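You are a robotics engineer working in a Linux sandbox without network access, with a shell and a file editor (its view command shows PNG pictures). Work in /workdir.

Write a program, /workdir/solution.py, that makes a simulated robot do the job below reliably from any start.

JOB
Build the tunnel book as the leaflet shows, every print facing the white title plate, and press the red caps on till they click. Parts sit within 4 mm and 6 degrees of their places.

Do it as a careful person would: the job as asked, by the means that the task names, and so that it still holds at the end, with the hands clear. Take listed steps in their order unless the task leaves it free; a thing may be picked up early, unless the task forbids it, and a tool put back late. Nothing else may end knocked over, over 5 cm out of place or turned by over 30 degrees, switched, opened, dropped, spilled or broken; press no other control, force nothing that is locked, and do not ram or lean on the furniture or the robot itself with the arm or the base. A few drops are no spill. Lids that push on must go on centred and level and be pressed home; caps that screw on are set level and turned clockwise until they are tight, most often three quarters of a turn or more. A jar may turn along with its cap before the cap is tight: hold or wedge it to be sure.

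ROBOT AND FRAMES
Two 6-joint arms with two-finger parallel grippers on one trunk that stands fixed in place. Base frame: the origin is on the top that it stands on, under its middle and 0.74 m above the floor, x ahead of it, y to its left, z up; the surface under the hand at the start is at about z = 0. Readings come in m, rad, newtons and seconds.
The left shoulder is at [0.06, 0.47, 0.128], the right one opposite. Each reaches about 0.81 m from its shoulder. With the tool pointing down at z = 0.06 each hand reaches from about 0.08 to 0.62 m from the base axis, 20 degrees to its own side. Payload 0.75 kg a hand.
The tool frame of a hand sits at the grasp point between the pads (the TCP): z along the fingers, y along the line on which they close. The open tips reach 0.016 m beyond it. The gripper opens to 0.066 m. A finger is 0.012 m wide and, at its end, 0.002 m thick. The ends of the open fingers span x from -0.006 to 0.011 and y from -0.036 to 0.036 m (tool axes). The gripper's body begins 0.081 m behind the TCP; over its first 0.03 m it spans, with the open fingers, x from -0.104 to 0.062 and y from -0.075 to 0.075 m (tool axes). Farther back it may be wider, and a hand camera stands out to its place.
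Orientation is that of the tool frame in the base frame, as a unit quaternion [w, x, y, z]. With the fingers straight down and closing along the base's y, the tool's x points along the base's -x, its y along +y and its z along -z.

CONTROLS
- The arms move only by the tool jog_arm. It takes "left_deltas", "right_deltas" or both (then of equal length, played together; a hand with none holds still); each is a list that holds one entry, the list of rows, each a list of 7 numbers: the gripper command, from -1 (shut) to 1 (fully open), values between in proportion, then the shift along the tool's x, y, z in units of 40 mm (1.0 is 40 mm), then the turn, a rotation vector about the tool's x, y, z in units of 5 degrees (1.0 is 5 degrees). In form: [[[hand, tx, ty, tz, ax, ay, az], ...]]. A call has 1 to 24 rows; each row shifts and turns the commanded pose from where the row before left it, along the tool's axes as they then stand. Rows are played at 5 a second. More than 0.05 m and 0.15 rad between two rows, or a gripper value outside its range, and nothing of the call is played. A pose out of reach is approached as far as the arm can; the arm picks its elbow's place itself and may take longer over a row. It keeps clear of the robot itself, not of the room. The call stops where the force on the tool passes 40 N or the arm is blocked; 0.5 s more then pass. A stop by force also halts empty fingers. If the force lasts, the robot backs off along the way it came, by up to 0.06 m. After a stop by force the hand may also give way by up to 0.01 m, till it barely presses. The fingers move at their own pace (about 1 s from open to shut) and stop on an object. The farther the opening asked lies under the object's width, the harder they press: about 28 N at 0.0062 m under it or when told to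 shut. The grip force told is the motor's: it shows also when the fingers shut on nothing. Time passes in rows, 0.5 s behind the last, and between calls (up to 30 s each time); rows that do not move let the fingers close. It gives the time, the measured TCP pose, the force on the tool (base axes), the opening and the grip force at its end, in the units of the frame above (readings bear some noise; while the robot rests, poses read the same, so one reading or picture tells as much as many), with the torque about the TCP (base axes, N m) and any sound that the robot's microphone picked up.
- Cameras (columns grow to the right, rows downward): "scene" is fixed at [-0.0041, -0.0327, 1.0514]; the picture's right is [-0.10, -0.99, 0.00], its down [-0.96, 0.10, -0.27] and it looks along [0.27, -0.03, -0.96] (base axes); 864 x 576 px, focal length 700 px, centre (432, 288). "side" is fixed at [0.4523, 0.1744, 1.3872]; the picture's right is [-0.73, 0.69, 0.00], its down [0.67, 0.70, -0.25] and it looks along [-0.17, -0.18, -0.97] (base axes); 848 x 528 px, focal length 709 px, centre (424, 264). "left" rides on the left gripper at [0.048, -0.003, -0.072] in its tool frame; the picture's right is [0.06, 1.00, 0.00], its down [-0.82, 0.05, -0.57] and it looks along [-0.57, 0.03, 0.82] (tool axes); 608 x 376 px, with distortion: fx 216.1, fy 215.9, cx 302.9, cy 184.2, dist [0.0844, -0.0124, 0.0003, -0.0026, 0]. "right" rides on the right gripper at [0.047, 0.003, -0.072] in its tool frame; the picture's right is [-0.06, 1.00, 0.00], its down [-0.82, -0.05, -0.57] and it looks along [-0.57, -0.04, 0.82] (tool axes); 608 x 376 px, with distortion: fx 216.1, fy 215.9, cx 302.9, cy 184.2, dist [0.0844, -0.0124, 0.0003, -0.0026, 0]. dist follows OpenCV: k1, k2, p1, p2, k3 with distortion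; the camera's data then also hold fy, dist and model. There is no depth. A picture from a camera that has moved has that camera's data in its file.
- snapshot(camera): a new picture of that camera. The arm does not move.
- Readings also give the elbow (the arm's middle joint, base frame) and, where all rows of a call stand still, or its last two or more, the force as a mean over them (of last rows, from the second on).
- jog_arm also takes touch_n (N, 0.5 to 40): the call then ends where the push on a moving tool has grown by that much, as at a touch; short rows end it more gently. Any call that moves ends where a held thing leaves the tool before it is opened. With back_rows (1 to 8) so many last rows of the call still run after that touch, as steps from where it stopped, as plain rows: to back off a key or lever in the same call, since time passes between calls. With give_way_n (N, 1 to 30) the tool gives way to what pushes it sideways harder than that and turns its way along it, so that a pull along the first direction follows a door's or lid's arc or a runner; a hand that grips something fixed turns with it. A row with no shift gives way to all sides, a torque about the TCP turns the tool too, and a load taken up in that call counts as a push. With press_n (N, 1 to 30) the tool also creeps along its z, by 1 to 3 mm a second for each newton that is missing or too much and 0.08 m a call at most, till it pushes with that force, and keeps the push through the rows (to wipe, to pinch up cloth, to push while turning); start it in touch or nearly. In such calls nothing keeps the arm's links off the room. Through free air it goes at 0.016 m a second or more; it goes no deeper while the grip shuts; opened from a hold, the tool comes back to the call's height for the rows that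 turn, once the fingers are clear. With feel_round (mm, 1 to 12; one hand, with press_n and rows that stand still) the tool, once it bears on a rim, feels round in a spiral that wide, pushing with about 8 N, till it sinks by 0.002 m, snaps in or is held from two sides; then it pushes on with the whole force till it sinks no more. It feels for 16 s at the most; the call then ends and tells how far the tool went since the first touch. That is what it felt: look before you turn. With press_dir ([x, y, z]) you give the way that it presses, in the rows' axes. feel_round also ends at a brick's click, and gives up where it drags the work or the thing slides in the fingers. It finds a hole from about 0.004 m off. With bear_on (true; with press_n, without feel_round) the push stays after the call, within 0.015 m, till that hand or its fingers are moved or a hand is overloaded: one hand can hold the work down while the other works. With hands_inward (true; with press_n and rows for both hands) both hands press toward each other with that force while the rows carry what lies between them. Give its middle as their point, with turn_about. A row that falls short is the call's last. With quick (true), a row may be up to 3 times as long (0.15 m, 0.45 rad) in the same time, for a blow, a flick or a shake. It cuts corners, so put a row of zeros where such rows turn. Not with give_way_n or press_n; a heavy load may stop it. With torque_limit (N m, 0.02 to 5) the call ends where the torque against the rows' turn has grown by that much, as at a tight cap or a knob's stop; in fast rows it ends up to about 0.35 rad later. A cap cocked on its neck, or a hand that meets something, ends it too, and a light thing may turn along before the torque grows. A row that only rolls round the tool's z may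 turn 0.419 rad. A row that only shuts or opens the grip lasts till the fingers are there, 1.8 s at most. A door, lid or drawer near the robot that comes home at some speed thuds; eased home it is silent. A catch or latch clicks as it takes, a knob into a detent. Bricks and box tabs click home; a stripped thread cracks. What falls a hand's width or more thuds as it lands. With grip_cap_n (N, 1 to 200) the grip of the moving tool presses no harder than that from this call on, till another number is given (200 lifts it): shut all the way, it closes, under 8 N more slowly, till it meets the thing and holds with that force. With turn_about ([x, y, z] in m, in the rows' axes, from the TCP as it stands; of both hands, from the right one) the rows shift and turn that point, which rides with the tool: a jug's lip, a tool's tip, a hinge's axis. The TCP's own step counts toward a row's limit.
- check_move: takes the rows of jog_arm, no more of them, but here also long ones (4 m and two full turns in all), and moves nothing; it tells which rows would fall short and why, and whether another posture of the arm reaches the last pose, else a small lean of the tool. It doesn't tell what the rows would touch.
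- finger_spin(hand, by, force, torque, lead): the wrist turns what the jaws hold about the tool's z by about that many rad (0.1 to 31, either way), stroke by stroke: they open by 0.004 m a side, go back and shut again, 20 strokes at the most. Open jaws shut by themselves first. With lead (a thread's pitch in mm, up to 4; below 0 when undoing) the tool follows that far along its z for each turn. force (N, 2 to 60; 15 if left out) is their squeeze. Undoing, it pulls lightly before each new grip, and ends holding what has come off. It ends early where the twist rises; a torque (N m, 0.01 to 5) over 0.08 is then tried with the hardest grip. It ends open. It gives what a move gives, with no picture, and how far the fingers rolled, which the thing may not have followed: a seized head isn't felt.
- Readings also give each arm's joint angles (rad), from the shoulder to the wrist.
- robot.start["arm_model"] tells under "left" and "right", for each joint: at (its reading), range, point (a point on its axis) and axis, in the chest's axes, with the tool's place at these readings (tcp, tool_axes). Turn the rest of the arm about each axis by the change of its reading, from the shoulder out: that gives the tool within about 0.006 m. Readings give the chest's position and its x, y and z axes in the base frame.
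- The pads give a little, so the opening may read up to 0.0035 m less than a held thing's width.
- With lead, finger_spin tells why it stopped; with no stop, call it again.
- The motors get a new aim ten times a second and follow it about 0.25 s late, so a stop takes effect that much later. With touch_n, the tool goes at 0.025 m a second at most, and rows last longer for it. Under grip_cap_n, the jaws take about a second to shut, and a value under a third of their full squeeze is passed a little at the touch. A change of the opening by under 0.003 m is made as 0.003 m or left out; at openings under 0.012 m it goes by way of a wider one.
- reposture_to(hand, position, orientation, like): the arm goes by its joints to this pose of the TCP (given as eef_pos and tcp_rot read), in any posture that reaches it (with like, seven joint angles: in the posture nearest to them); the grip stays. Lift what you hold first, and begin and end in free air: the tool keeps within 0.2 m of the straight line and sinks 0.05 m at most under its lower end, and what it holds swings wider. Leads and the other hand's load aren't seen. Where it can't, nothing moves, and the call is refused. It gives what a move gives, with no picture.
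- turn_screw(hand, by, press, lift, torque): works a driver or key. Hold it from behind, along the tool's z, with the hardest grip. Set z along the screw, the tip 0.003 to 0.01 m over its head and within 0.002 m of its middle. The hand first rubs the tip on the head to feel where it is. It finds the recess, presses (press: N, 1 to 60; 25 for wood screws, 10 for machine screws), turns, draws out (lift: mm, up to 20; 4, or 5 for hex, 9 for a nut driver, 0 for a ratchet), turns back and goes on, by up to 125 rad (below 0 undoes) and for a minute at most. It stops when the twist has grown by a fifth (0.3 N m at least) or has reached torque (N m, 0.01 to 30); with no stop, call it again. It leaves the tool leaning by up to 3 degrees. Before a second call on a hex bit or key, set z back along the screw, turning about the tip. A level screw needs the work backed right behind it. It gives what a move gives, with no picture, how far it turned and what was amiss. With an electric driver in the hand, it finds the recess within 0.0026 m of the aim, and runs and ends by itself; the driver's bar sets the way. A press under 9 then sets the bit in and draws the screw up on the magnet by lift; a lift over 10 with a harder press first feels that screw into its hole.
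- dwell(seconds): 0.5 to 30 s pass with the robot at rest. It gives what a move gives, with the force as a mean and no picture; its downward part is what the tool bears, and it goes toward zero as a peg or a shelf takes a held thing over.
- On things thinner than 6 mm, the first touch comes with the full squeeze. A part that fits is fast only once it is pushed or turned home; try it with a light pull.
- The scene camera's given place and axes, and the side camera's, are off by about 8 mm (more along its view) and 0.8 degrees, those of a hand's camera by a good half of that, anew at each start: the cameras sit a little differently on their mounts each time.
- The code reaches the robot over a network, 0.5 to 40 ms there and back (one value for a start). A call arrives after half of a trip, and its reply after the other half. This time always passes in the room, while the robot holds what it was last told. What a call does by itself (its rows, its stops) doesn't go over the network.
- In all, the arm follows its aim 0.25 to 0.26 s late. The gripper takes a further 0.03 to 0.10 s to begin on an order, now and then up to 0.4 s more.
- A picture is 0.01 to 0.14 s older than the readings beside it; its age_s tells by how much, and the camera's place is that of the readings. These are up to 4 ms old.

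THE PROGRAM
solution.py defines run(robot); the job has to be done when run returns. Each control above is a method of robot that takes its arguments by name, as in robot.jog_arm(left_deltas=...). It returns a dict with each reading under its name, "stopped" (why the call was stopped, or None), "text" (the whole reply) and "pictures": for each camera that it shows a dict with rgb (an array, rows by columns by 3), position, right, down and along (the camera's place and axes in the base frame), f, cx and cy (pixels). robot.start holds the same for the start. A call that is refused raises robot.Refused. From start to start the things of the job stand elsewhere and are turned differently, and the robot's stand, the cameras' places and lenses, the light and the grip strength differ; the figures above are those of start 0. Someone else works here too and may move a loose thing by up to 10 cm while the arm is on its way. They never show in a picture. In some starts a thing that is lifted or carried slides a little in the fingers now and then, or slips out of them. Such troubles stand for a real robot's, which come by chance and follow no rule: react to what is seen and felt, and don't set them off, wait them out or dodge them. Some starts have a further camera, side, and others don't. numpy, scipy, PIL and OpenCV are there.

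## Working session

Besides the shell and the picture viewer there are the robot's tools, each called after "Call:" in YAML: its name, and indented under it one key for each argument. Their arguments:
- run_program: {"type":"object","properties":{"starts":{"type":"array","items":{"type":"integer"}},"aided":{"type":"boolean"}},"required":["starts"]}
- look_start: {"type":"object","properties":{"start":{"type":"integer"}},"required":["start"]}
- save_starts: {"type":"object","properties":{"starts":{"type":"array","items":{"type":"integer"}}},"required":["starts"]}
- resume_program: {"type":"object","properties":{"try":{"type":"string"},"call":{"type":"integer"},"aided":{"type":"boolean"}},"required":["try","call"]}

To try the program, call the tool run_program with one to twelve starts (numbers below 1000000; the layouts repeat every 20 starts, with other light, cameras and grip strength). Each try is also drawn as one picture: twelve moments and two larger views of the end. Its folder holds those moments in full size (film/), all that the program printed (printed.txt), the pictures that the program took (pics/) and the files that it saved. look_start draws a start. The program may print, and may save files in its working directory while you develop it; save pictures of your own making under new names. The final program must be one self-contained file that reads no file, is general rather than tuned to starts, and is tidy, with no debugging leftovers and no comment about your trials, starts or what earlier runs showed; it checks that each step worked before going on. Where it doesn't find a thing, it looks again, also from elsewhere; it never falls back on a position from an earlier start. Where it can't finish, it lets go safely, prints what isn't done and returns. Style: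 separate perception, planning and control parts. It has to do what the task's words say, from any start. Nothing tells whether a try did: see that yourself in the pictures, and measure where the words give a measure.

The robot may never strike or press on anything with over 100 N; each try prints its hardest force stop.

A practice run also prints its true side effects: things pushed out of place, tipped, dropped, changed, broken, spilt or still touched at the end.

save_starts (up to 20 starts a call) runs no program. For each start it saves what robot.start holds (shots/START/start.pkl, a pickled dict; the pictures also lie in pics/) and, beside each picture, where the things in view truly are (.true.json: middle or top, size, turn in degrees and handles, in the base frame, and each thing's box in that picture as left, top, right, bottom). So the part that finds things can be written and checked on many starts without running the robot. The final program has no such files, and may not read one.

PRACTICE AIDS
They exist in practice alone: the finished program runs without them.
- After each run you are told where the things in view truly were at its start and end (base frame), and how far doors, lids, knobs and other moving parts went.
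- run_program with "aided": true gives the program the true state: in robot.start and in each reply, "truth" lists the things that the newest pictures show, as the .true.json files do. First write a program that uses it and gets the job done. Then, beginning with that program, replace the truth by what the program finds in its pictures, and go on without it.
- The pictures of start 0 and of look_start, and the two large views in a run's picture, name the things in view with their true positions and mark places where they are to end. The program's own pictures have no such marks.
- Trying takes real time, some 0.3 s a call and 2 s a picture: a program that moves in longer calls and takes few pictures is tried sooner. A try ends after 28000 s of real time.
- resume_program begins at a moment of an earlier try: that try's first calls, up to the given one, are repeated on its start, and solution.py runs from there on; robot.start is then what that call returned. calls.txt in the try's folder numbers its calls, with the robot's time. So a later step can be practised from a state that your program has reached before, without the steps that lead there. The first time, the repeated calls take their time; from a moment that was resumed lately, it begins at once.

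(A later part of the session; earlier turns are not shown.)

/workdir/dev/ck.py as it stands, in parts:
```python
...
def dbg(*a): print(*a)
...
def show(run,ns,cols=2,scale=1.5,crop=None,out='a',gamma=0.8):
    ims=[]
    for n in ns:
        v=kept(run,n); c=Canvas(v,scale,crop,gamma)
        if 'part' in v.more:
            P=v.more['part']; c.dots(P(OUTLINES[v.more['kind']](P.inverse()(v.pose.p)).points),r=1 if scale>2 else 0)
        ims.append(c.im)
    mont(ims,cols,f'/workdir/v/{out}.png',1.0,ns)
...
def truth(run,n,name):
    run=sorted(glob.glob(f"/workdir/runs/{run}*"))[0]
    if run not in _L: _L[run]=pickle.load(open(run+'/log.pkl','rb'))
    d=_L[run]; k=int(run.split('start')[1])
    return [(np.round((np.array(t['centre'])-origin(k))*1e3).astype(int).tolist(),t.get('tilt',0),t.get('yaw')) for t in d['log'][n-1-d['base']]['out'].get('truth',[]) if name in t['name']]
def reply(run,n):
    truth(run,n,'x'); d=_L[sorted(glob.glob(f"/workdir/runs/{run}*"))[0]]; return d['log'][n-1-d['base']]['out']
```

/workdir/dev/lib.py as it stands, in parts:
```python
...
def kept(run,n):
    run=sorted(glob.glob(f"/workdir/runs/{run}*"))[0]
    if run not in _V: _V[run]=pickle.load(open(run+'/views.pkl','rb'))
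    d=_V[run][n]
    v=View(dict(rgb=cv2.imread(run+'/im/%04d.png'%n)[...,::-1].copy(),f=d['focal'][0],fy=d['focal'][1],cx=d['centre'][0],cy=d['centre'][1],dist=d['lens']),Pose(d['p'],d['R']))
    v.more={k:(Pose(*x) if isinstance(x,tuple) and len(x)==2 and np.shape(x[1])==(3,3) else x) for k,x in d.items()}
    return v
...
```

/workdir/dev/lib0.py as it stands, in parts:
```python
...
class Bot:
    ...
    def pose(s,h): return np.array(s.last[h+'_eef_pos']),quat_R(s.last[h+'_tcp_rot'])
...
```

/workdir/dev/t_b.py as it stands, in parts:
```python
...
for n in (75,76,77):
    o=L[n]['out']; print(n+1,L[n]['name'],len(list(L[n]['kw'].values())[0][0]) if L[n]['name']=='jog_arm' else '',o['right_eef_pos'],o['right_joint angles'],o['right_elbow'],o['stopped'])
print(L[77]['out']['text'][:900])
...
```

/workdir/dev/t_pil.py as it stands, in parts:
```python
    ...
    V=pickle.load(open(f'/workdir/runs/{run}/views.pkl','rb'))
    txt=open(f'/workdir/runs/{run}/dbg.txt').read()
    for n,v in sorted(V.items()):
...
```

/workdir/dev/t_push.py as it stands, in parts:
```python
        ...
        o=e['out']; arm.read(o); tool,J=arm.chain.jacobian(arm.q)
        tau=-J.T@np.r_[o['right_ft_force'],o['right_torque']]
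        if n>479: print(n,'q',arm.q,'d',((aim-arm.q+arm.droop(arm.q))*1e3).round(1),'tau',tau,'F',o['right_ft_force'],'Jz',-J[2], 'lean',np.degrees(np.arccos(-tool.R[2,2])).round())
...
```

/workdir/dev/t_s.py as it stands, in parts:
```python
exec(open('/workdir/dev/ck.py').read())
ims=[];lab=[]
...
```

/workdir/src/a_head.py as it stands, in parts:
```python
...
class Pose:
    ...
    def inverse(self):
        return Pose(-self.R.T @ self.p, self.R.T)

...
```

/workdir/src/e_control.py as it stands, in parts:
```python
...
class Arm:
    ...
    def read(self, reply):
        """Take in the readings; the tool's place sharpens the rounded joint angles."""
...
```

```bash
cd /workdir && awk '/STEP 19/{p=1} p' runs/037_start11/dbg.txt | grep -v -E "CHECKPOINT|settled|down|push|locate" | head -50 | cut -c1-170; grep -n -E "inspect|shift|TROUBLE" runs/037_start11/dbg.txt | head -20 | cut -c1-170
```

```text
[491 726s] STEP 19 cap 1 0
[491 726s] allot cap [85. 85. 85. 85. 85. 85. 85. 85. 85. 85. 85. 85. 85. 85. 85. 85.]
[492 730s]   go right [  47.5 -209.5   77.9] 15
[494 734s]   before cap 48 48 [-0.9  0.3 -0.9 -3.4  5.2 -0.6]
[497 737s]   gripped 16.70
[499 740s]   go right [ 46.9  61.9 181.6] 30
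[502 747s]   in hand 31 31 [ 0.1 -0.3 -0.  11.1 -0.1  1.1] at [ 46.2  66.9 164.8]
[509 752s]   in hand 29 32 [  -0.4   -0.1   -4.8 -115.8   22.1    0.6] at [ 47.3  68.8 139.1]
[512 756s]   in hand 28 32 [ -0.    0.    0.  -14.2  10.9   3.9] at [ 67.8  45.6 170.9]
[512 756s]   pin 14 14 [-0.1 -0.6  0. ] [ 71.5  69.3 147.1]
[514 758s]   in hand 29 32 [-0.1 -0.1 -0.   4.   5.4  3. ] at [ 66.7  40.3 167.8]
[514 758s]   pin 30 30 [-0.3 -0.5 -0. ] [ 71.3  69.3 147. ]
[518 763s]   cap at [ 0.4 -0.7 -1.5] False
[521 765s]   confirm cap 47 48 [-0.3 -0.3 -0.4  3.7  3.2 -0.1] False
[521 765s] STEP 20 cap 2 0
[521 765s] allot cap [85. 85. 85. 85. 85. 85. 85. 85. 85.]
[521 765s]   go right [-152.  -217.3   60.2] 22
[523 772s]   before cap 48 48 [-0.  -0.  -0.6  0.1 -0.1 -0. ]
[526 776s]   gripped 17.00
[528 778s]   go right [-45.2  63.2 183.4] 25
[531 784s]   in hand 32 32 [  0.4  -0.4   0.  -15.3  -7.5   0.4] at [-47.   64.5 165. ]
[538 790s]   in hand 16 32 [-0.5  0.1 -5.5 -0.8 -1.4 -0.2] at [-46.7  70.  139. ]
[541 794s]   in hand 28 33 [   1.    -2.3    0.3 -226.8 -104.1    9.6] at [-59.4  45.4 168.2]
[541 794s]   pin 11 30 [ 3.4 -3.2 -0.1] [-68.8  65.3 146.9]
[543 797s]   in hand 29 32 [  0.1  -0.1  -0.  -17.6  -6.8   0.9] at [-55.   41.  169.3]
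[543 797s]   pin 12 30 [ 2.1 -3.7 -0.1] [-70.2  64.7 147. ]
[545 798s]   in hand 29 32 [  0.1   0.1   0.   11.9 -13.   -9.4] at [-61.5  50.3 167.1]
[545 798s]   pin 0 7 [ 6.6  0.  -0.2] [-65.6  68.5 146.8]
[552 805s]   cap at [0.7 1.6 2.6] False
[555 808s]   confirm cap 15 48 [-4.5  2.1 -0.  -0.1  0.7  0.4] False
[555 808s]   go right [-67.4  60.3 201.7] 3
[557 809s]   before cap 15 48 [-4.5  2.1 -0.  -0.2  0.6 -0.1]
[557 809s] TROUBLE a cap isn't where it was
[557 809s] STEP 20 cap 2 1
[558 811s]   go right [ -30. -300.  250.] 16
[560 815s]   go right [ -30. -140.  250.] 9
[563 819s]   go left [-83.4 136.2 106.9] 13
[565 823s] inspect cap [-98. 106.  26.] -> [-97.4 110.   26.7] [ 0.4 -0.9  0. ] 48 48
[565 823s] allot cap [  85.   85. -100.   85.   85. -100.   85.   85. -100.]
[567 828s]   go left [-187.1 -118.2   59.2] 28
[570 838s]   before cap 44 48 [-0.5 -0.9  0.6  3.1  0.4  0.7]
[576 844s]   gripped 17.00
[578 846s]   go left [-47.8  67.7 184.5] 17
[580 850s]   in hand 27 31 [ 0.2  0.2 -0.  10.1 -2.5  0. ] at [-47.5  71.2 161.9]
[589 857s]   in hand 28 31 [ 0.2 -0.6 -1.2 11.9  1.4 -0.2] at [-48.4  66.4 139. ]
[592 860s]   in hand 27 31 [-0.2 -0.  -0.1  2.5 56.4 -1.2] at [-59.5  45.1 169. ]
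[592 860s]   pin 25 30 [ 0.2 -1.1  0. ] [-72.   67.4 147. ]
[596 865s]   cap at [-0.4  0.4  2.4] False
[609 877s]   confirm cap 45 48 [-0.6  0.6  1.4  3.7  1.5 -0.2] True
[609 877s] STEP 21 cap 3 0
54:[53 89s] inspect rail [   2. -274.   18.] -> [   1.2 -271.8   18.3] [ 0. -0.  1.] 99 106
56:[55 91s] inspect rail [  68. -368.   18.] -> [  68.4 -369.5   18.3] [-0.  0.  1.] 87 106
58:[57 94s] inspect cap [  40. -212.   26.] -> [  41.  -211.9   18.4] [ 0. -0.  1.] 48 48
60:[59 100s] inspect cap [ 160. -140.   26.] -> [ 159.7 -140.8   18.3] [0. 0. 1.] 48 48
62:[62 108s] inspect cap [-150. -176.    8.] -> [-149.2 -175.3    0.3] [-0.  0.  1.] 48 48
64:[64 111s] inspect cap [-158. -218.    8.] -> [-157.  -217.3    0.2] [ 0. -0.  1.] 48 48
68:[64 111s] shift right rail [   1.2 -271.8   18.3] [-185.     8.1    0.5] [0. 0. 1.] 1.00
79:[88 143s] inspect rail [-185.     8.1    5. ] -> [-184.2    6.8   -0.6] [0. 0. 1.] 99 106
82:[88 143s] shift right cap [-149.2 -175.3    0.3] [-185.  -151.9    0.5] [0. 0. 1.] 0.40
85:[92 160s] TROUBLE a cap isn't where it was
93:[101 184s] inspect cap [-188. -118.    8.] -> [-187.1 -118.2    0.2] [ 0. -0.  1.] 48 48
96:[101 184s] shift right cap [ 159.7 -140.8   18.3] [-225.  -151.9    0.5] [0. 0. 1.] 0.61
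107:[124 227s] inspect cap [-225.  -151.9    9. ] -> [-224.1 -154.2    0.9] [-0.  0.  1.] 48 48
220:[248 383s] TROUBLE a card didn't enter its slot
267:[293 436s] shift right pillar [ -20. -150.   18.] [-185.  -151.9    0.5] [0. 0. 1.] 0.93
445:[557 809s] TROUBLE a cap isn't where it was
453:[565 823s] inspect cap [-98. 106.  26.] -> [-97.4 110.   26.7] [ 0.4 -0.9  0. ] 48 48
520:[655 938s] TROUBLE no cap can be brought to its seat
524:[655 938s] TROUBLE no cap can be brought to its seat
528:[655 938s] TROUBLE no cap can be brought to its seat
```

```bash
cd /workdir && cat > /tmp/a.py <<'E'
exec(open('/workdir/dev/ck.py').read())
run='037_start11'
for n in (526,530,531,533,535,536,537,538,539,541,543,545,548,551,552,553,554):
    r=reply(run,n)
    print(n,[t for t in truth(run,n,'cap') if t[0][1]>0 and t[0][0]<0],[t for t in truth(run,n,'pillar') if t[0][1]>0 and t[0][0]<0], r.get('right_opening'), r.get('right_grip_force'))
show(run,[531,538,541,543,545,555],3,0.75)
E
python3 /tmp/a.py; sed -n '/^\[531/,/^\[552/p' runs/037_start11/dbg.txt | cut -c1-120 | grep -E "settled|down"
```

```text
526 [] [([-72, 68, 86], 0, 31.0)] 0.017 23.2
530 [([-47, 65, 174], 0, -40.0)] [([-72, 68, 86], 0, 31.0)] 0.017 22.3
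531 [([-47, 65, 174], 0, -40.0)] [([-72, 68, 86], 0, 31.0)] None None
533 [([-49, 66, 159], 1, -39.0)] [([-72, 68, 86], 0, 31.0)] 0.017 23.0
535 [([-47, 69, 154], 1, -40.0)] [([-72, 68, 86], 0, 31.0)] 0.017 22.7
536 [([-47, 69, 153], 1, -40.0)] [([-72, 68, 86], 0, 31.0)] 0.017 22.9
537 [([-46, 70, 153], 1, -40.0)] [([-72, 68, 86], 0, 31.0)] 0.017 22.4
538 [([-46, 70, 153], 1, -40.0)] [([-72, 68, 86], 0, 31.0)] None None
539 [([-47, 70, 163], 1, -40.0)] [([-72, 68, 86], 0, 31.0)] 0.017 23.0
541 [([-60, 48, 182], 1, -40.0)] [([-72, 68, 86], 0, 31.0)] None None
543 [([-54, 40, 184], 15, -39.0)] [([-72, 68, 86], 0, 31.0)] None None
545 [([-61, 49, 182], 16, -39.0)] [([-72, 68, 86], 0, 31.0)] None None
548 [([-72, 67, 165], 16, -39.0)] [([-72, 68, 86], 0, 31.0)] 0.017 22.7
551 [([-71, 68, 166], 16, -39.0)] [([-72, 68, 86], 0, 31.0)] 0.017 23.0
552 [([-71, 69, 156], 16, -39.0)] [([-73, 68, 85], 0, 31.0)] 0.017 23.3
553 [([-93, 102, 27], 89, -157.0)] [([-72, 68, 86], 0, 31.0)] 0.0298 0.0
554 [([-94, 102, 27], 87, -159.0)] [([-72, 68, 86], 0, 31.0)] 0.0298 0.1
[534 787s]     settled 2 [ 0.8  0.1 -0.3]
[536 789s]     down [-46.6  69.2 144. ]
[537 790s]     down [-46.2  69.8 144.5]
[551 804s]     settled 4 [0.5 0.5 1. ]
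```

View /workdir/v/a.png

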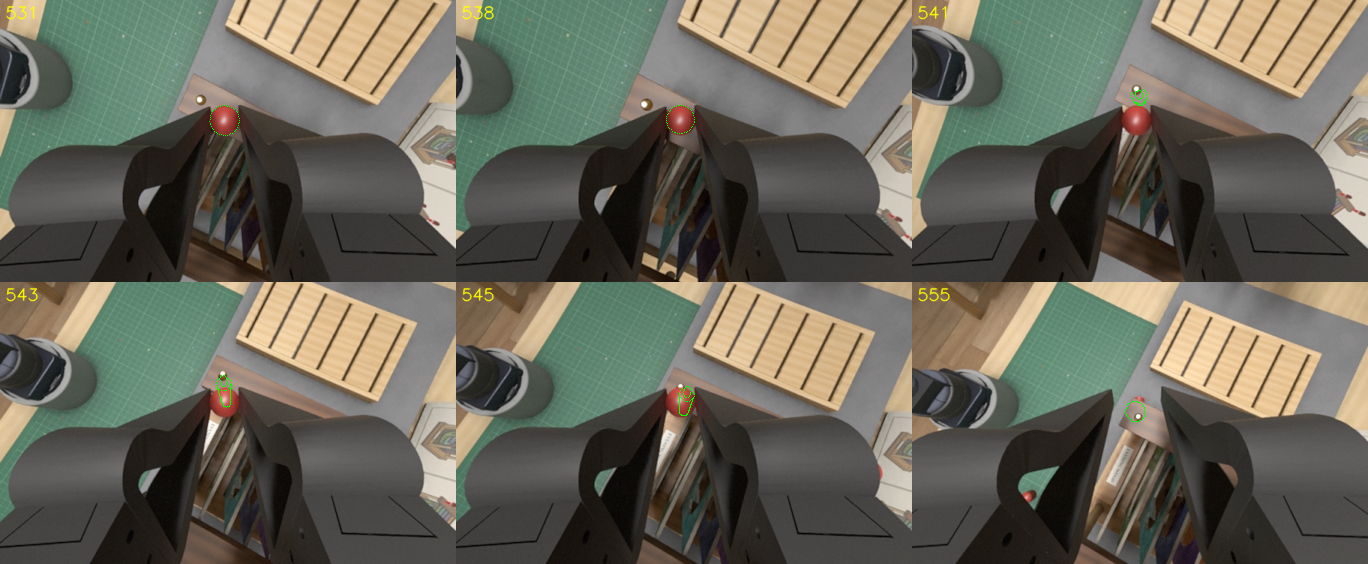

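```bash
cd /workdir && cat > /tmp/a.py <<'E'
exec(open('/workdir/dev/ck.py').read())
r=reply('037_start15',380)
print([t for t in r['truth'] if 'pillar' in t['name']][0])
print([t for t in r['truth'] if 'rail' in t['name']][0])
print(sorted({t['name'] for t in r['truth']}))
import re
for k in (4,7,9,11,13,14,15,17,18):
    run=f'037_start{k}'
    L=open(f'runs/{run}/dbg.txt').read().split('\n')
    pins=[]
    for i,l in enumerate(L):
        if ' pin ' in l and 'TROUBLE' not in l: pins.append(l[l.rindex('['):])
        if '  ends' in l and 'in hand' in L[i-1]:
            n=int(l[1:].split()[0]); ok='TROUBLE' not in L[i+1]
            rail=[t for t in truth(run,n-2,'rail') if t[0][2]>140]; rail2=[t for t in truth(run,n,'rail') if t[0][2]>139]
            if not rail: print(k,n,'?'); continue
            s=np.sign(rail[0][0][1])
            side=[x for x in L[:i] if '  go ' in x][-1].split()[3]
            print(k,n,side,ok,'rail',rail[0][0],rail[0][2],'->',rail2 and rail2[0][0],'pil',[(t[0][:2],t[1]) for t in truth(run,n-2,'pillar') if t[0][1]*s>0],'seen',pins[-2:][0],pins[-1])
E
python3 /tmp/a.py
```

```text
{'name': 'pillar', 'centre': [0.263, -0.148, 0.086], 'size': [0.014, 0.014, 0.123], 'yaw': 104.0, 'tilt': 0, 'foot_top_z': [0.024, 0.147]}
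{'name': 'top rail', 'centre': [0.337, -0.01, 0.155], 'size': [0.032, 0.172, 0.009], 'yaw': 90.0, 'tilt': 1, 'foot_top_z': [0.15, 0.161]}
['black scene card', 'blue scene card', 'green scene card', 'orange scene card', 'pillar', 'purple scene card', 'red end cap', 'teal scene card', 'top rail']
4 537 left False rail [1, 71, 156] -87.0 -> [1, 71, 147] pil [([72, 68], 0), ([-72, 67], 0)] seen [-72.6  68.4 147. ] [-72.5  67.8 147. ]
4 552 left True rail [-1, 68, 156] -90.0 -> [-1, 69, 144] pil [([72, 68], 0), ([-72, 67], 0)] seen [-71.   72.8 146.9] [-72.4  67.7 147. ]
4 579 right False rail [-2, -69, 158] 91.0 -> [-3, -68, 151] pil [([-72, -68], 0), ([73, -68], 0)] seen [ 73.1 -67.4 147. ] [-71.4 -69.2 146.9]
4 588 right False rail [-2, -69, 159] 91.0 -> [-4, -67, 151] pil [([-72, -68], 0), ([73, -68], 0)] seen [ 72.8 -67.5 147. ] [-71.8 -68.8 147. ]
4 600 right True rail [-2, -68, 159] 91.0 -> [-3, -68, 151] pil [([-72, -68], 0), ([73, -68], 0)] seen [-69.1 -78.2 146.5] [-72.1 -68.9 147. ]
7 464 left True rail [-2, 69, 156] 91.0 -> [-1, 69, 146] pil [([72, 68], 0), ([-72, 68], 0)] seen [-66.3  75.6 146.7] [-72.   68.3 147.1]
7 486 right True rail [-1, -69, 157] -90.0 -> [0, -69, 145] pil [([-72, -68], 0), ([72, -68], 0)] seen [ 72.  -68.2 147.1] [-72.  -68.9 147. ]
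9 459 left True rail [-1, 69, 157] -90.0 -> [-2, 69, 147] pil [([72, 69], 0), ([-72, 69], 0)] seen [-71.8  70.4 147. ] [-71.6  69.9 147.1]
9 483 right True rail [-2, -67, 157] -90.0 -> [0, -68, 144] pil [([-72, -67], 0), ([72, -67], 0)] seen [-65.9 -74.6 146.7] [-72.  -67.6 147.1]
11 465 left True rail [-2, 69, 158] 91.0 -> [-1, 69, 144] pil [([71, 69], 0), ([-72, 68], 0)] seen [ 71.6  69.8 147.1] [-72.2  68.5 147. ]
11 487 right True rail [-2, -69, 157] -89.0 -> [0, -68, 147] pil [([-72, -68], 0), ([72, -67], 0)] seen [ 72.4 -67.4 147.1] [-72.2 -68.4 147. ]
13 445 left True rail [-2, 70, 156] 90.0 -> [-1, 69, 143] pil [([71, 68], 0), ([-73, 69], 0)] seen [ 71.   69.4 147.1] [-72.4  69.8 147. ]
13 478 right False rail [0, -69, 158] -89.0 -> [0, -69, 144] pil [([-73, -68], 0), ([71, -67], 0)] seen [-72.5 -69.  147. ] [ 71.5 -67.8 147. ]
13 489 right True rail [-1, -67, 156] -90.0 -> [-1, -69, 145] pil [([-73, -68], 0), ([71, -67], 0)] seen [-73.  -68.7 147. ] [ 71. -68. 147.]
14 475 left True rail [-1, 69, 158] -90.0 -> [-1, 70, 145] pil [([71, 69], 0), ([-73, 68], 0)] seen [ 71.5  69.7 147.1] [-72.6  69.4 147. ]
14 503 right True rail [-2, -68, 156] -90.0 -> [0, -68, 148] pil [([-73, -68], 0), ([71, -67], 0)] seen [-73.1 -68.3 147. ] [-73.1 -68.  147.1]
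15 382 right False rail [2, 70, 155] 90.0 -> [1, 71, 151] pil [([72, 68], 0), ([-72, 69], 0)] seen [-72.6  70.1 147. ] [ 71.2  69.  147. ]
15 393 right False rail [1, 69, 157] 89.0 -> [0, 71, 150] pil [([72, 68], 0), ([-72, 69], 0)] seen [-72.7  70.  147.1] [ 71.   68.8 147. ]
15 404 right False rail [1, 70, 157] 90.0 -> [1, 70, 148] pil [([72, 68], 0), ([-72, 69], 0)] seen [-72.9  70.  147.1] [ 71.1  68.8 147. ]
15 467 right True rail [0, 69, 156] 89.0 -> [0, 69, 145] pil [([72, 68], 0), ([-72, 69], 0)] seen [-72.9  69.8 147. ] [ 70.6  68.8 147. ]
15 488 right True rail [0, -68, 156] -90.0 -> [-1, -69, 144] pil [([-72, -68], 0), ([72, -68], 0)] seen [ 72.  -67.9 147. ] [-72.4 -67.9 147. ]
17 479 left True rail [-2, 69, 157] 90.0 -> [-1, 69, 145] pil [([71, 69], 0), ([-73, 68], 0)] seen [-70.4  78.4 146.7] [-72.5  69.1 147. ]
17 502 right True rail [-2, -69, 158] 90.0 -> [0, -69, 147] pil [([-72, -68], 0), ([72, -68], 0)] seen [ 71.4 -67.9 147.1] [-71.5 -68.4 147. ]
18 483 left True rail [-1, 70, 156] 90.0 -> [-2, 69, 146] pil [([71, 69], 0), ([-73, 69], 0)] seen [ 71.3  69.8 147. ] [-72.9  70.2 147. ]
18 506 right True rail [-1, -68, 157] -90.0 -> [-2, -68, 144] pil [([-72, -68], 0), ([72, -67], 0)] seen [ 72.1 -67.6 147.1] [-72.1 -68.6 147. ]
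```

```bash
cd /workdir && cat > /tmp/a.py <<'E'
exec(open('/workdir/dev/ck.py').read())
import re
run='037_start11'
for n in (533,534,535,536,537,539):
    r=reply(run,n); print(n,r['right_joint angles'],r['right_ft_force'],r['right_eef_pos'])
f=lambda l:np.array(l[l.rindex('[')+1:l.rindex(']')].split(),float)
for k in (7,9,11,13,14,15,17,18):
    run=f'037_start{k}'
    L=open(f'runs/{run}/dbg.txt').read().split('\n')
    i0=[i for i,l in enumerate(L) if 'STEP 19' in l][0]
    for i in range(i0,len(L)):
        if '    down' in L[i] and 'settled' in L[i-1]:
            j=i
            while '    down' in L[j]: j+=1
            D=np.array([f(l) for l in L[i:j]]); s=f(L[i-1])
            tgt=np.array([48*np.sign(D[0,0]),68*np.sign(D[0,1]),151])+s
            side=[x for x in L[:i] if '  go ' in x][-1].split()[3]
            n=int(L[j][1:].split()[0])
            tr=[t for t in truth(run,n,'cap') if np.hypot(*(t[0][:2]-D[-1,:2]))<8][0]
            print(k,n,side[0],'LR'[int(D[0,1]<0)],'drift',np.round(D[0,:2]-tgt[:2],1),np.round(D[-1,:2]-D[0,:2],1),'z',round(tgt[2],1),D[:,2],L[j].split()[4:6],'true',tr[0][2]-8.5,tr[1])
E
python3 /tmp/a.py
```

```text
533 [1.068, 0.766, 0.0, 0.654, 0.372, 1.457, 2.077] [-7.6, -15.2, -3.0] [0.2847, 0.0882, 0.1679]
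534 [1.068, 0.766, 0.0, 0.653, 0.367, 1.445, 2.08] [-12.4, -22.4, -8.3] [0.2868, 0.0902, 0.1685]
535 [1.068, 0.777, 0.0, 0.654, 0.367, 1.44, 2.08] [-12.7, -21.9, -7.0] [0.2874, 0.0912, 0.1623]
536 [1.068, 0.78, 0.0, 0.651, 0.367, 1.442, 2.08] [-1.7, -2.7, 1.3] [0.2874, 0.0914, 0.1619]
537 [1.068, 0.78, 0.0, 0.651, 0.367, 1.44, 2.08] [2.6, 5.0, 4.6] [0.2878, 0.092, 0.1624]
539 [1.068, 0.798, 0.0, 0.583, 0.367, 1.489, 2.1] [-13.8, -23.2, -7.4] [0.2875, 0.0919, 0.1723]
7 510 r L drift [1.  0.4] [0.3 0.4] z 150.8 [145.6 145.7] ['26', '35'] true 146.5 2
7 540 r L drift [1.2 0.3] [ 0.6 -0.3] z 148.3 [140.6 139.2 139.6 139.5] ['31', '31'] true 139.5 1
7 567 r R drift [-0.7  0.4] [ 1.1 -0.2] z 151.1 [142.  140.1 140.1 140.2] ['28', '31'] true 139.5 1
7 605 r R drift [-0.3  0.6] [-0.2  0. ] z 151.6 [144.2 140.9 140.9 139.6 139.6 139.5] ['26', '27'] true 139.5 1
9 507 r L drift [-0.4  0.6] [1.1 2. ] z 151.8 [146.7 145.  143.1 143.5 139.7 139.3 139.7] ['32', '32'] true 140.5 3
9 557 l L drift [-0.9 -0.5] [-0.6 -0.9] z 150.7 [140.3 139.7 139.8] ['33', '33'] true 139.5 1
9 608 r L drift [-0.2 -1.2] [0. 0.] z 150.5 [144.9 144.9] ['24', '35'] true 147.5 1
9 652 l L drift [0.2 2.1] [ 0.2 -0.1] z 152.8 [143.5 143.3 143.3] ['24', '33'] true 143.5 1
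9 698 r R drift [-1.7 -1. ] [ 0.1 -1.4] z 149.5 [141.9 140.3 140.  140.2] ['31', '31'] true 139.5 1
9 738 r R drift [-0.2 -0.2] [0.4 0.4] z 150.5 [143.1 140.8 140.3 139.8] ['30', '30'] true 139.5 1
11 509 r L drift [-1.1  0.7] [0.9 0.7] z 150.9 [144.6 143.6 143.9] ['29', '32'] true 144.5 2
11 538 r L drift [0.6 1.1] [0.4 0.6] z 150.7 [144.  144.5] ['16', '32'] true 144.5 1
11 589 l L drift [ 0.6 -1.3] [-0.2 -0.1] z 149.6 [144.7 142.9 141.  140.2 140.2] ['28', '31'] true 139.5 1
11 631 r R drift [-0.2 -0.6] [0.3 0.8] z 151.2 [141.6 140.4 140.3 140.3] ['31', '31'] true 139.5 2
13 515 r L drift [ 0.8 -1.5] [ 0.2 -0.1] z 150.9 [139.1 139.1 139.1] ['28', '28'] true 139.5 2
13 545 r L drift [0.6 0.7] [ 0.4 -0.3] z 149.0 [144.4 139.3 139.3 139.2] ['33', '33'] true 139.5 1
13 576 r R drift [ 1.2 -0.7] [-0.2 -0.2] z 150.6 [144.2 139.9 139.8 139.8] ['31', '31'] true 139.5 2
13 610 r R drift [ 0.  -1.2] [-0.3 -0.7] z 150.6 [142.  138.1 138.1 137.9] ['30', '30'] true 139.5 2
14 526 r L drift [ 0.7 -0.5] [0.3 0.2] z 151.9 [145.2 143.7 139.2 139.2 139.2] ['30', '30'] true 139.5 1
14 569 l L drift [ 0.4 -0.5] [-0.3  0.1] z 150.6 [141.7 141.3 139.  138.6 138.5] ['26', '30'] true 139.5 2
14 601 r R drift [-0.3 -0.3] [0.1 0. ] z 151.6 [141.7 141.7 141.2] ['27', '31'] true 140.5 1
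14 653 r R drift [-0.1 -0.1] [0.3 0.4] z 151.9 [143.9 141.  140.8 140.4] ['29', '31'] true 140.5 2
15 512 r L drift [0.5 1. ] [ 0.6 -1.8] z 152.8 [146.9 146.9 142.2 139.1 138.8 138.8] ['29', '29'] true 139.5 3
15 541 r L drift [0.9 0.3] [-0.2  0. ] z 151.3 [145.2 140.9 140.7 140.7] ['24', '30'] true 140.5 1
15 567 r R drift [-0.4 -0.3] [0.1 0.1] z 151.8 [142.9 142.5 139.8 139.7 139.6] ['25', '28'] true 139.5 2
15 597 r R drift [-0.5  1.1] [0.2 0.2] z 150.3 [143.5 141.7 140.2 140.  140. ] ['29', '29'] true 139.5 2
17 525 r L drift [0.1 0.1] [ 0.1 -0.4] z 148.1 [142.  140.9 138.8 138.8 138.8] ['33', '33'] true 139.5 1
17 557 r L drift [0.6 0.9] [-1.  -0.2] z 151.7 [140.9 139.4 142.6] ['26', '30'] true 142.5 3
17 595 l L drift [ 0.2 -0.4] [ 0.1 -0.1] z 150.0 [141.2 141.1 139.2 139.1 139.1] ['30', '31'] true 139.5 2
17 628 r R drift [-0.9 -0.4] [0.8 0.3] z 149.6 [139.8 139.7 139.7] ['29', '31'] true 139.5 1
17 670 r R drift [-1.9  0.7] [-0.4  0.2] z 148.2 [139.4 139.4 139.2] ['30', '30'] true 139.5 1
17 704 r R drift [ 0.  -0.4] [ 0.  -0.1] z 148.7 [142.  140.1 140.1 140. ] ['26', '28'] true 139.5 1
18 531 r L drift [0.2 0.2] [-0.1 -0.7] z 150.2 [142.6 140.5 139.5 139.5] ['32', '32'] true 139.5 2
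18 565 r L drift [-0.6  0.1] [0.6 0.8] z 151.3 [144.8 144.9 141.3 140.9 141.2] ['32', '33'] true 141.5 1
18 596 r R drift [ 0.2 -0.6] [ 0.2 -0.3] z 149.6 [142.  140.2 140.2 140.2] ['33', '33'] true 139.5 1
```

```bash
cd /workdir && cat > /tmp/a.py <<'E'
exec(open('/workdir/dev/ck.py').read())
for run,ns in (('037_start4',(601,602,603)),('037_start14',(357,358,359))):
  for n in ns:
    r=reply(run,n); print(n,r['text'][:230].split('\n')[0],r.get('right_joint angles'),r.get('right_ft_force'),r.get('right_eef_pos'))
print([ (n,truth('037_start4',n,'rail')) for n in (600,601,602,603,604)])
E
python3 /tmp/a.py; sed -n '/^\[589 /,/^\[605/p' runs/037_start4/dbg.txt | cut -c1-140|grep -v CHECK; for k in 12 14 4; do echo == $k; awk '/STEP 13/{p=1} /STEP 17/{p=0} p' runs/037_start$k/dbg.txt | grep -E "TROUBLE|dragged|shift|upright|hole|lowered" | grep -B4 TROUBLE | cut -c1-120; done
```

```text
601 time: 906.5 [0.997, 0.49, 0.0, 1.093, 0.209, 1.646, 0.977] [7.9, 11.2, 23.4] [0.2838, -0.0475, 0.1664]
602 time: 908.2 [0.997, 0.49, 0.0, 1.094, 0.213, 1.644, 0.977] [6.8, 11.1, 5.4] [0.2834, -0.0469, 0.1666]
603 time: 909.0 [0.997, 0.49, 0.0, 1.091, 0.215, 1.649, 0.977] [-7.5, -12.7, -6.8] [0.2832, -0.0471, 0.1677]
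357 time: 580.7 [0.18, -0.141, 0.0, 1.751, -0.101, 0.56, -0.333] [1.4, 1.9, -5.5] [0.536, -0.394, 0.3096]
358 time: 584.9 [0.014, -0.787, 0.0, 1.424, 0.654, 0.443, -0.918] [0.5, -0.9, -5.0] [0.2293, -0.4155, 0.7277]
359 time: 585.6 [0.012, -0.787, 0.0, 1.426, 0.651, 0.445, -0.909] [0.0, 0.6, -9.9] [0.2297, -0.4157, 0.727]
[(600, [([0, 68, 135], 0, -90.0), ([-3, -68, 151], 0, 91.0)]), (601, [([0, 68, 135], 0, -90.0), ([-3, -67, 151], 1, 91.0)]), (602, [([0, 68, 135], 0, -90.0), ([-3, -69, 152], 0, 91.0)]), (603, [([0, 68, 135], 0, -90.0), ([-3, -69, 152], 0, 91.0)]), (604, [([0, 68, 135], 0, -90.0), ([-3, -69, 152], 0, 91.0)])]
[589 893s] TROUBLE a rail didn't go over its pins
[589 893s] STEP 18 rail 2 2
[591 895s]   in hand 55 67 [ 0.3 -0.2  0.4  1.6  9.5  4.3] at [ 87.1 -42.3 185.4]
[591 895s]   pin 54 69 [ 0.1  0.1 -0. ] [ 72.9 -67.4 146.9]
[593 898s]   in hand 56 68 [-0.3  0.  -0.4 10.2 -8.4  1.3] at [-51.7 -37.2 178.4]
[593 898s]   pin 15 66 [ 2.6 -9.3 -0.5] [-69.1 -78.2 146.5]
[595 900s]   in hand 58 67 [-0.4  0.1  0.1 -1.3 -1.8 -1.3] at [-47.6 -29.9 176.2]
[595 900s]   pin 56 70 [-0.3 -0.   0. ] [-72.1 -68.9 147. ]
[595 900s]   go right [  0.8 -68.4 186.1] 5
[598 903s]     settled 1 [0.1 0.6 0.1 0.1 0.4 0.1]
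[600 905s]   in hand 58 66 [ 0.1  0.1 -0.5 -0.3  2.5 -1.4] at [ -0.  -68.1 144.5]
[600 905s]   ends [-0.4 -0.2 14.4 -0.4  0.3 14.5]
[601 906s]   ends [-1.   1.4 14.2 -1.   1.4 12.8]
[603 909s] TROUBLE the right arm stopped: out of reach
[603 909s] STEP 18 rail 2 3
[603 909s] allot rail [85.]
[603 909s]   go right [  3.5 -68.1 189. ] 5
[605 911s]   before rail 27 85 [-1.2  0.9  0.3 -0.1  1.2 -1.1]
== 12
[331 510s]   lowered [ -0.1   0.7 -17. ]
[357 548s]   hole 24 30 [-1.4  0.6  0. ]
[361 553s]   dragged [-0.9  0.3  0. ] [-0.6  0.1 -1.3]
[362 555s]   upright [-2.2  1.9 -2.9]
[363 556s] TROUBLE a pillar didn't enter its hole
[374 568s]   hole 25 30 [-1.8  0.8  0.1]
[377 572s]   dragged [-0.9  0.3  0. ] [-0.4 -0.1 -1.8]
[378 574s]   upright [-1.9  1.2 -3.6]
[379 575s]   lowered [ 2.7  2.4 -4.1]
[380 577s] TROUBLE a pillar didn't enter its hole
== 14
[338 540s]   hole 22 30 [0.3 3.1 0.1]
[341 544s]   dragged [0.8 0.6 0. ] [-0.6 -0.4 -1.9]
[342 546s]   upright [  0.1  -0.1 -10.9]
[343 548s]   lowered [  0.1  -0.7 -12.1]
[359 586s] TROUBLE the right arm stopped: out of reach
[371 601s]   hole 18 20 [-1.6  0.9  0. ]
[374 606s]   dragged [1.  0.2 0. ] [ 3.1 -1.8 -2.5]
[375 607s]   upright [ 1.   2.2 -2. ]
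[376 609s] TROUBLE a pillar didn't enter its hole
== 4
[337 530s] shift right pillar [ -20. -150.   18.] [-185.  -191.4    0.5] [0. 0. 1.] 0.93
[384 611s]   hole 16 26 [0.6 1.7 0.1]
[388 616s]   dragged [0.8 0.6 0. ] [-2.  -1.4  0.1]
[389 618s]   upright [-0.3 -2.2 -3. ]
[390 619s] TROUBLE a pillar didn't enter its hole
```

```bash
cd /workdir && cat > /tmp/a.py <<'E'
exec(open('/workdir/dev/ck.py').read())
for run,n in (('037_start4',603),('037_start14',359)):
    print([l for l in reply(run,n)['text'].split('\n') if 'reach' in l])
rows=[]
for k in (4,7,9,11,13,14,15,17,18):
    run=f'037_start{k}'
    L=open(f'runs/{run}/dbg.txt').read().split('\n')
    for i,l in enumerate(L):
        if '  ends' in l and 'in hand' in L[i-1]:
            n=int(l[1:].split()[0]); v=kept(run,n); P=v.more['part']; c=P(Z*0.0045)*1e3
            t=min(truth(run,n,'rail'),key=lambda t:np.linalg.norm(t[0]-c))
            print(k,n,np.round(t[0]-c,1),'cam',np.round((v.pose.p*1e3-c)),'held',np.round((v.more['tool'].inverse()@P).p*1e3,1))
show('037_start4',[600],1,2.2)
E
python3 /tmp/a.py; sed -n '/^\[34[5-9] /,/^\[359/p' runs/037_start14/dbg.txt | cut -c1-140|grep -v CHECK|head -20
```

```text
[]
[]
4 537 [-0.4 -0.8  0.2] cam [ 5.  1. 89.] held [-2.8  0.4 17.6]
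4 552 [-0.3 -0.2  0.8] cam [10.  2. 88.] held [-2.8  0.4 17.5]
4 579 [-3.1 -0.4  1.9] cam [-36.   3. 107.] held [-4.7  0.4 20.8]
4 588 [-2.7 -0.2  1.8] cam [-36.   1. 107.] held [-4.6  0.3 20.8]
4 600 [-3.   0.1  2. ] cam [-37.   3. 107.] held [-4.4  0.4 21.2]
7 464 [-1.   0.2  0.3] cam [-24.  -2.  90.] held [-2.7  0.1 19.1]
7 486 [-0.8 -0.8  1.4] cam [-30.  -3. 100.] held [-3.1  0.3 19.6]
9 459 [-2.1  0.   0.9] cam [-25.  -6.  88.] held [-2.5  0.4 18.3]
9 483 [-1.   0.1  0.2] cam [-25.   3.  93.] held [-3.2  0.1 17.7]
11 465 [-1.5 -0.5 -0.4] cam [-50.  -1.  83.] held [-2.1  0.2 17.6]
11 487 [-1.1 -0.3  0.2] cam [-28.   5. 100.] held [-4.5  0.3 17.3]
13 445 [-0.5 -0.6  1. ] cam [-22.  -4.  93.] held [-2.4  0.4 19.9]
13 478 [1.  0.4 1. ] cam [24. -0. 99.] held [-3.2  0.3 16.5]
13 489 [ 0.2 -0.2  0.8] cam [ 15.  -0. 101.] held [-3.2  0.3 16.9]
14 475 [-0.2 -0.   0.9] cam [-2.  1. 93.] held [-3.5  0.4 19.1]
14 503 [-1.  -0.   0.8] cam [-21.   3.  87.] held [-2.7  0.1 18. ]
15 382 [ 0.6 -0.  -0.4] cam [26. -3. 94.] held [-2.6  0.1 17.7]
15 393 [1.4 0.3 1. ] cam [28. -3. 97.] held [-3.5 -0.  20.9]
15 404 [ 1.4 -0.1  0.7] cam [26. -3. 97.] held [-3.5  0.  20.6]
15 467 [1.2 0.2 0.9] cam [-1. -1. 99.] held [-3.7  0.2 19.3]
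15 488 [-0.2 -0.7  0.1] cam [-42.   2.  94.] held [-19.5   0.2  13.3]
17 479 [-0.6 -0.5  1. ] cam [-25.  -7.  99.] held [-2.4  0.4 19.4]
17 502 [-0.5 -0.9  1.9] cam [-24.   2.  94.] held [-2.1  0.1 18.9]
18 483 [-1.  -0.2  2. ] cam [-25.  -1.  96.] held [-3.5  0.4 17.8]
18 506 [-0.9  0.   1.4] cam [-27.  -0.  97.] held [-2.7  0.4 20.1]
[346 551s]   confirm pillar 86 91 [-0.1 -0.1 -0.1  7.2  0.9 -0. ] False
[346 551s] STEP 14 pillar 2 0
[346 551s] allot pillar [83.6]
[348 558s]   go right [  38.3 -153.   160.9] 21
[351 568s]   before pillar 76 82 [ 0.1 -0.1  0.2  0.9 -0.7 -0.4]
[352 569s]     settled 0 [-0.7  0.9  0.5]
[353 571s]     settled 0 [-0.5  0.9  0.9]
[354 572s]   gripped 12.50
[356 574s]   go right [-75.4  76.  110. ] 88
[359 586s] TROUBLE the right arm stopped: out of reach
```

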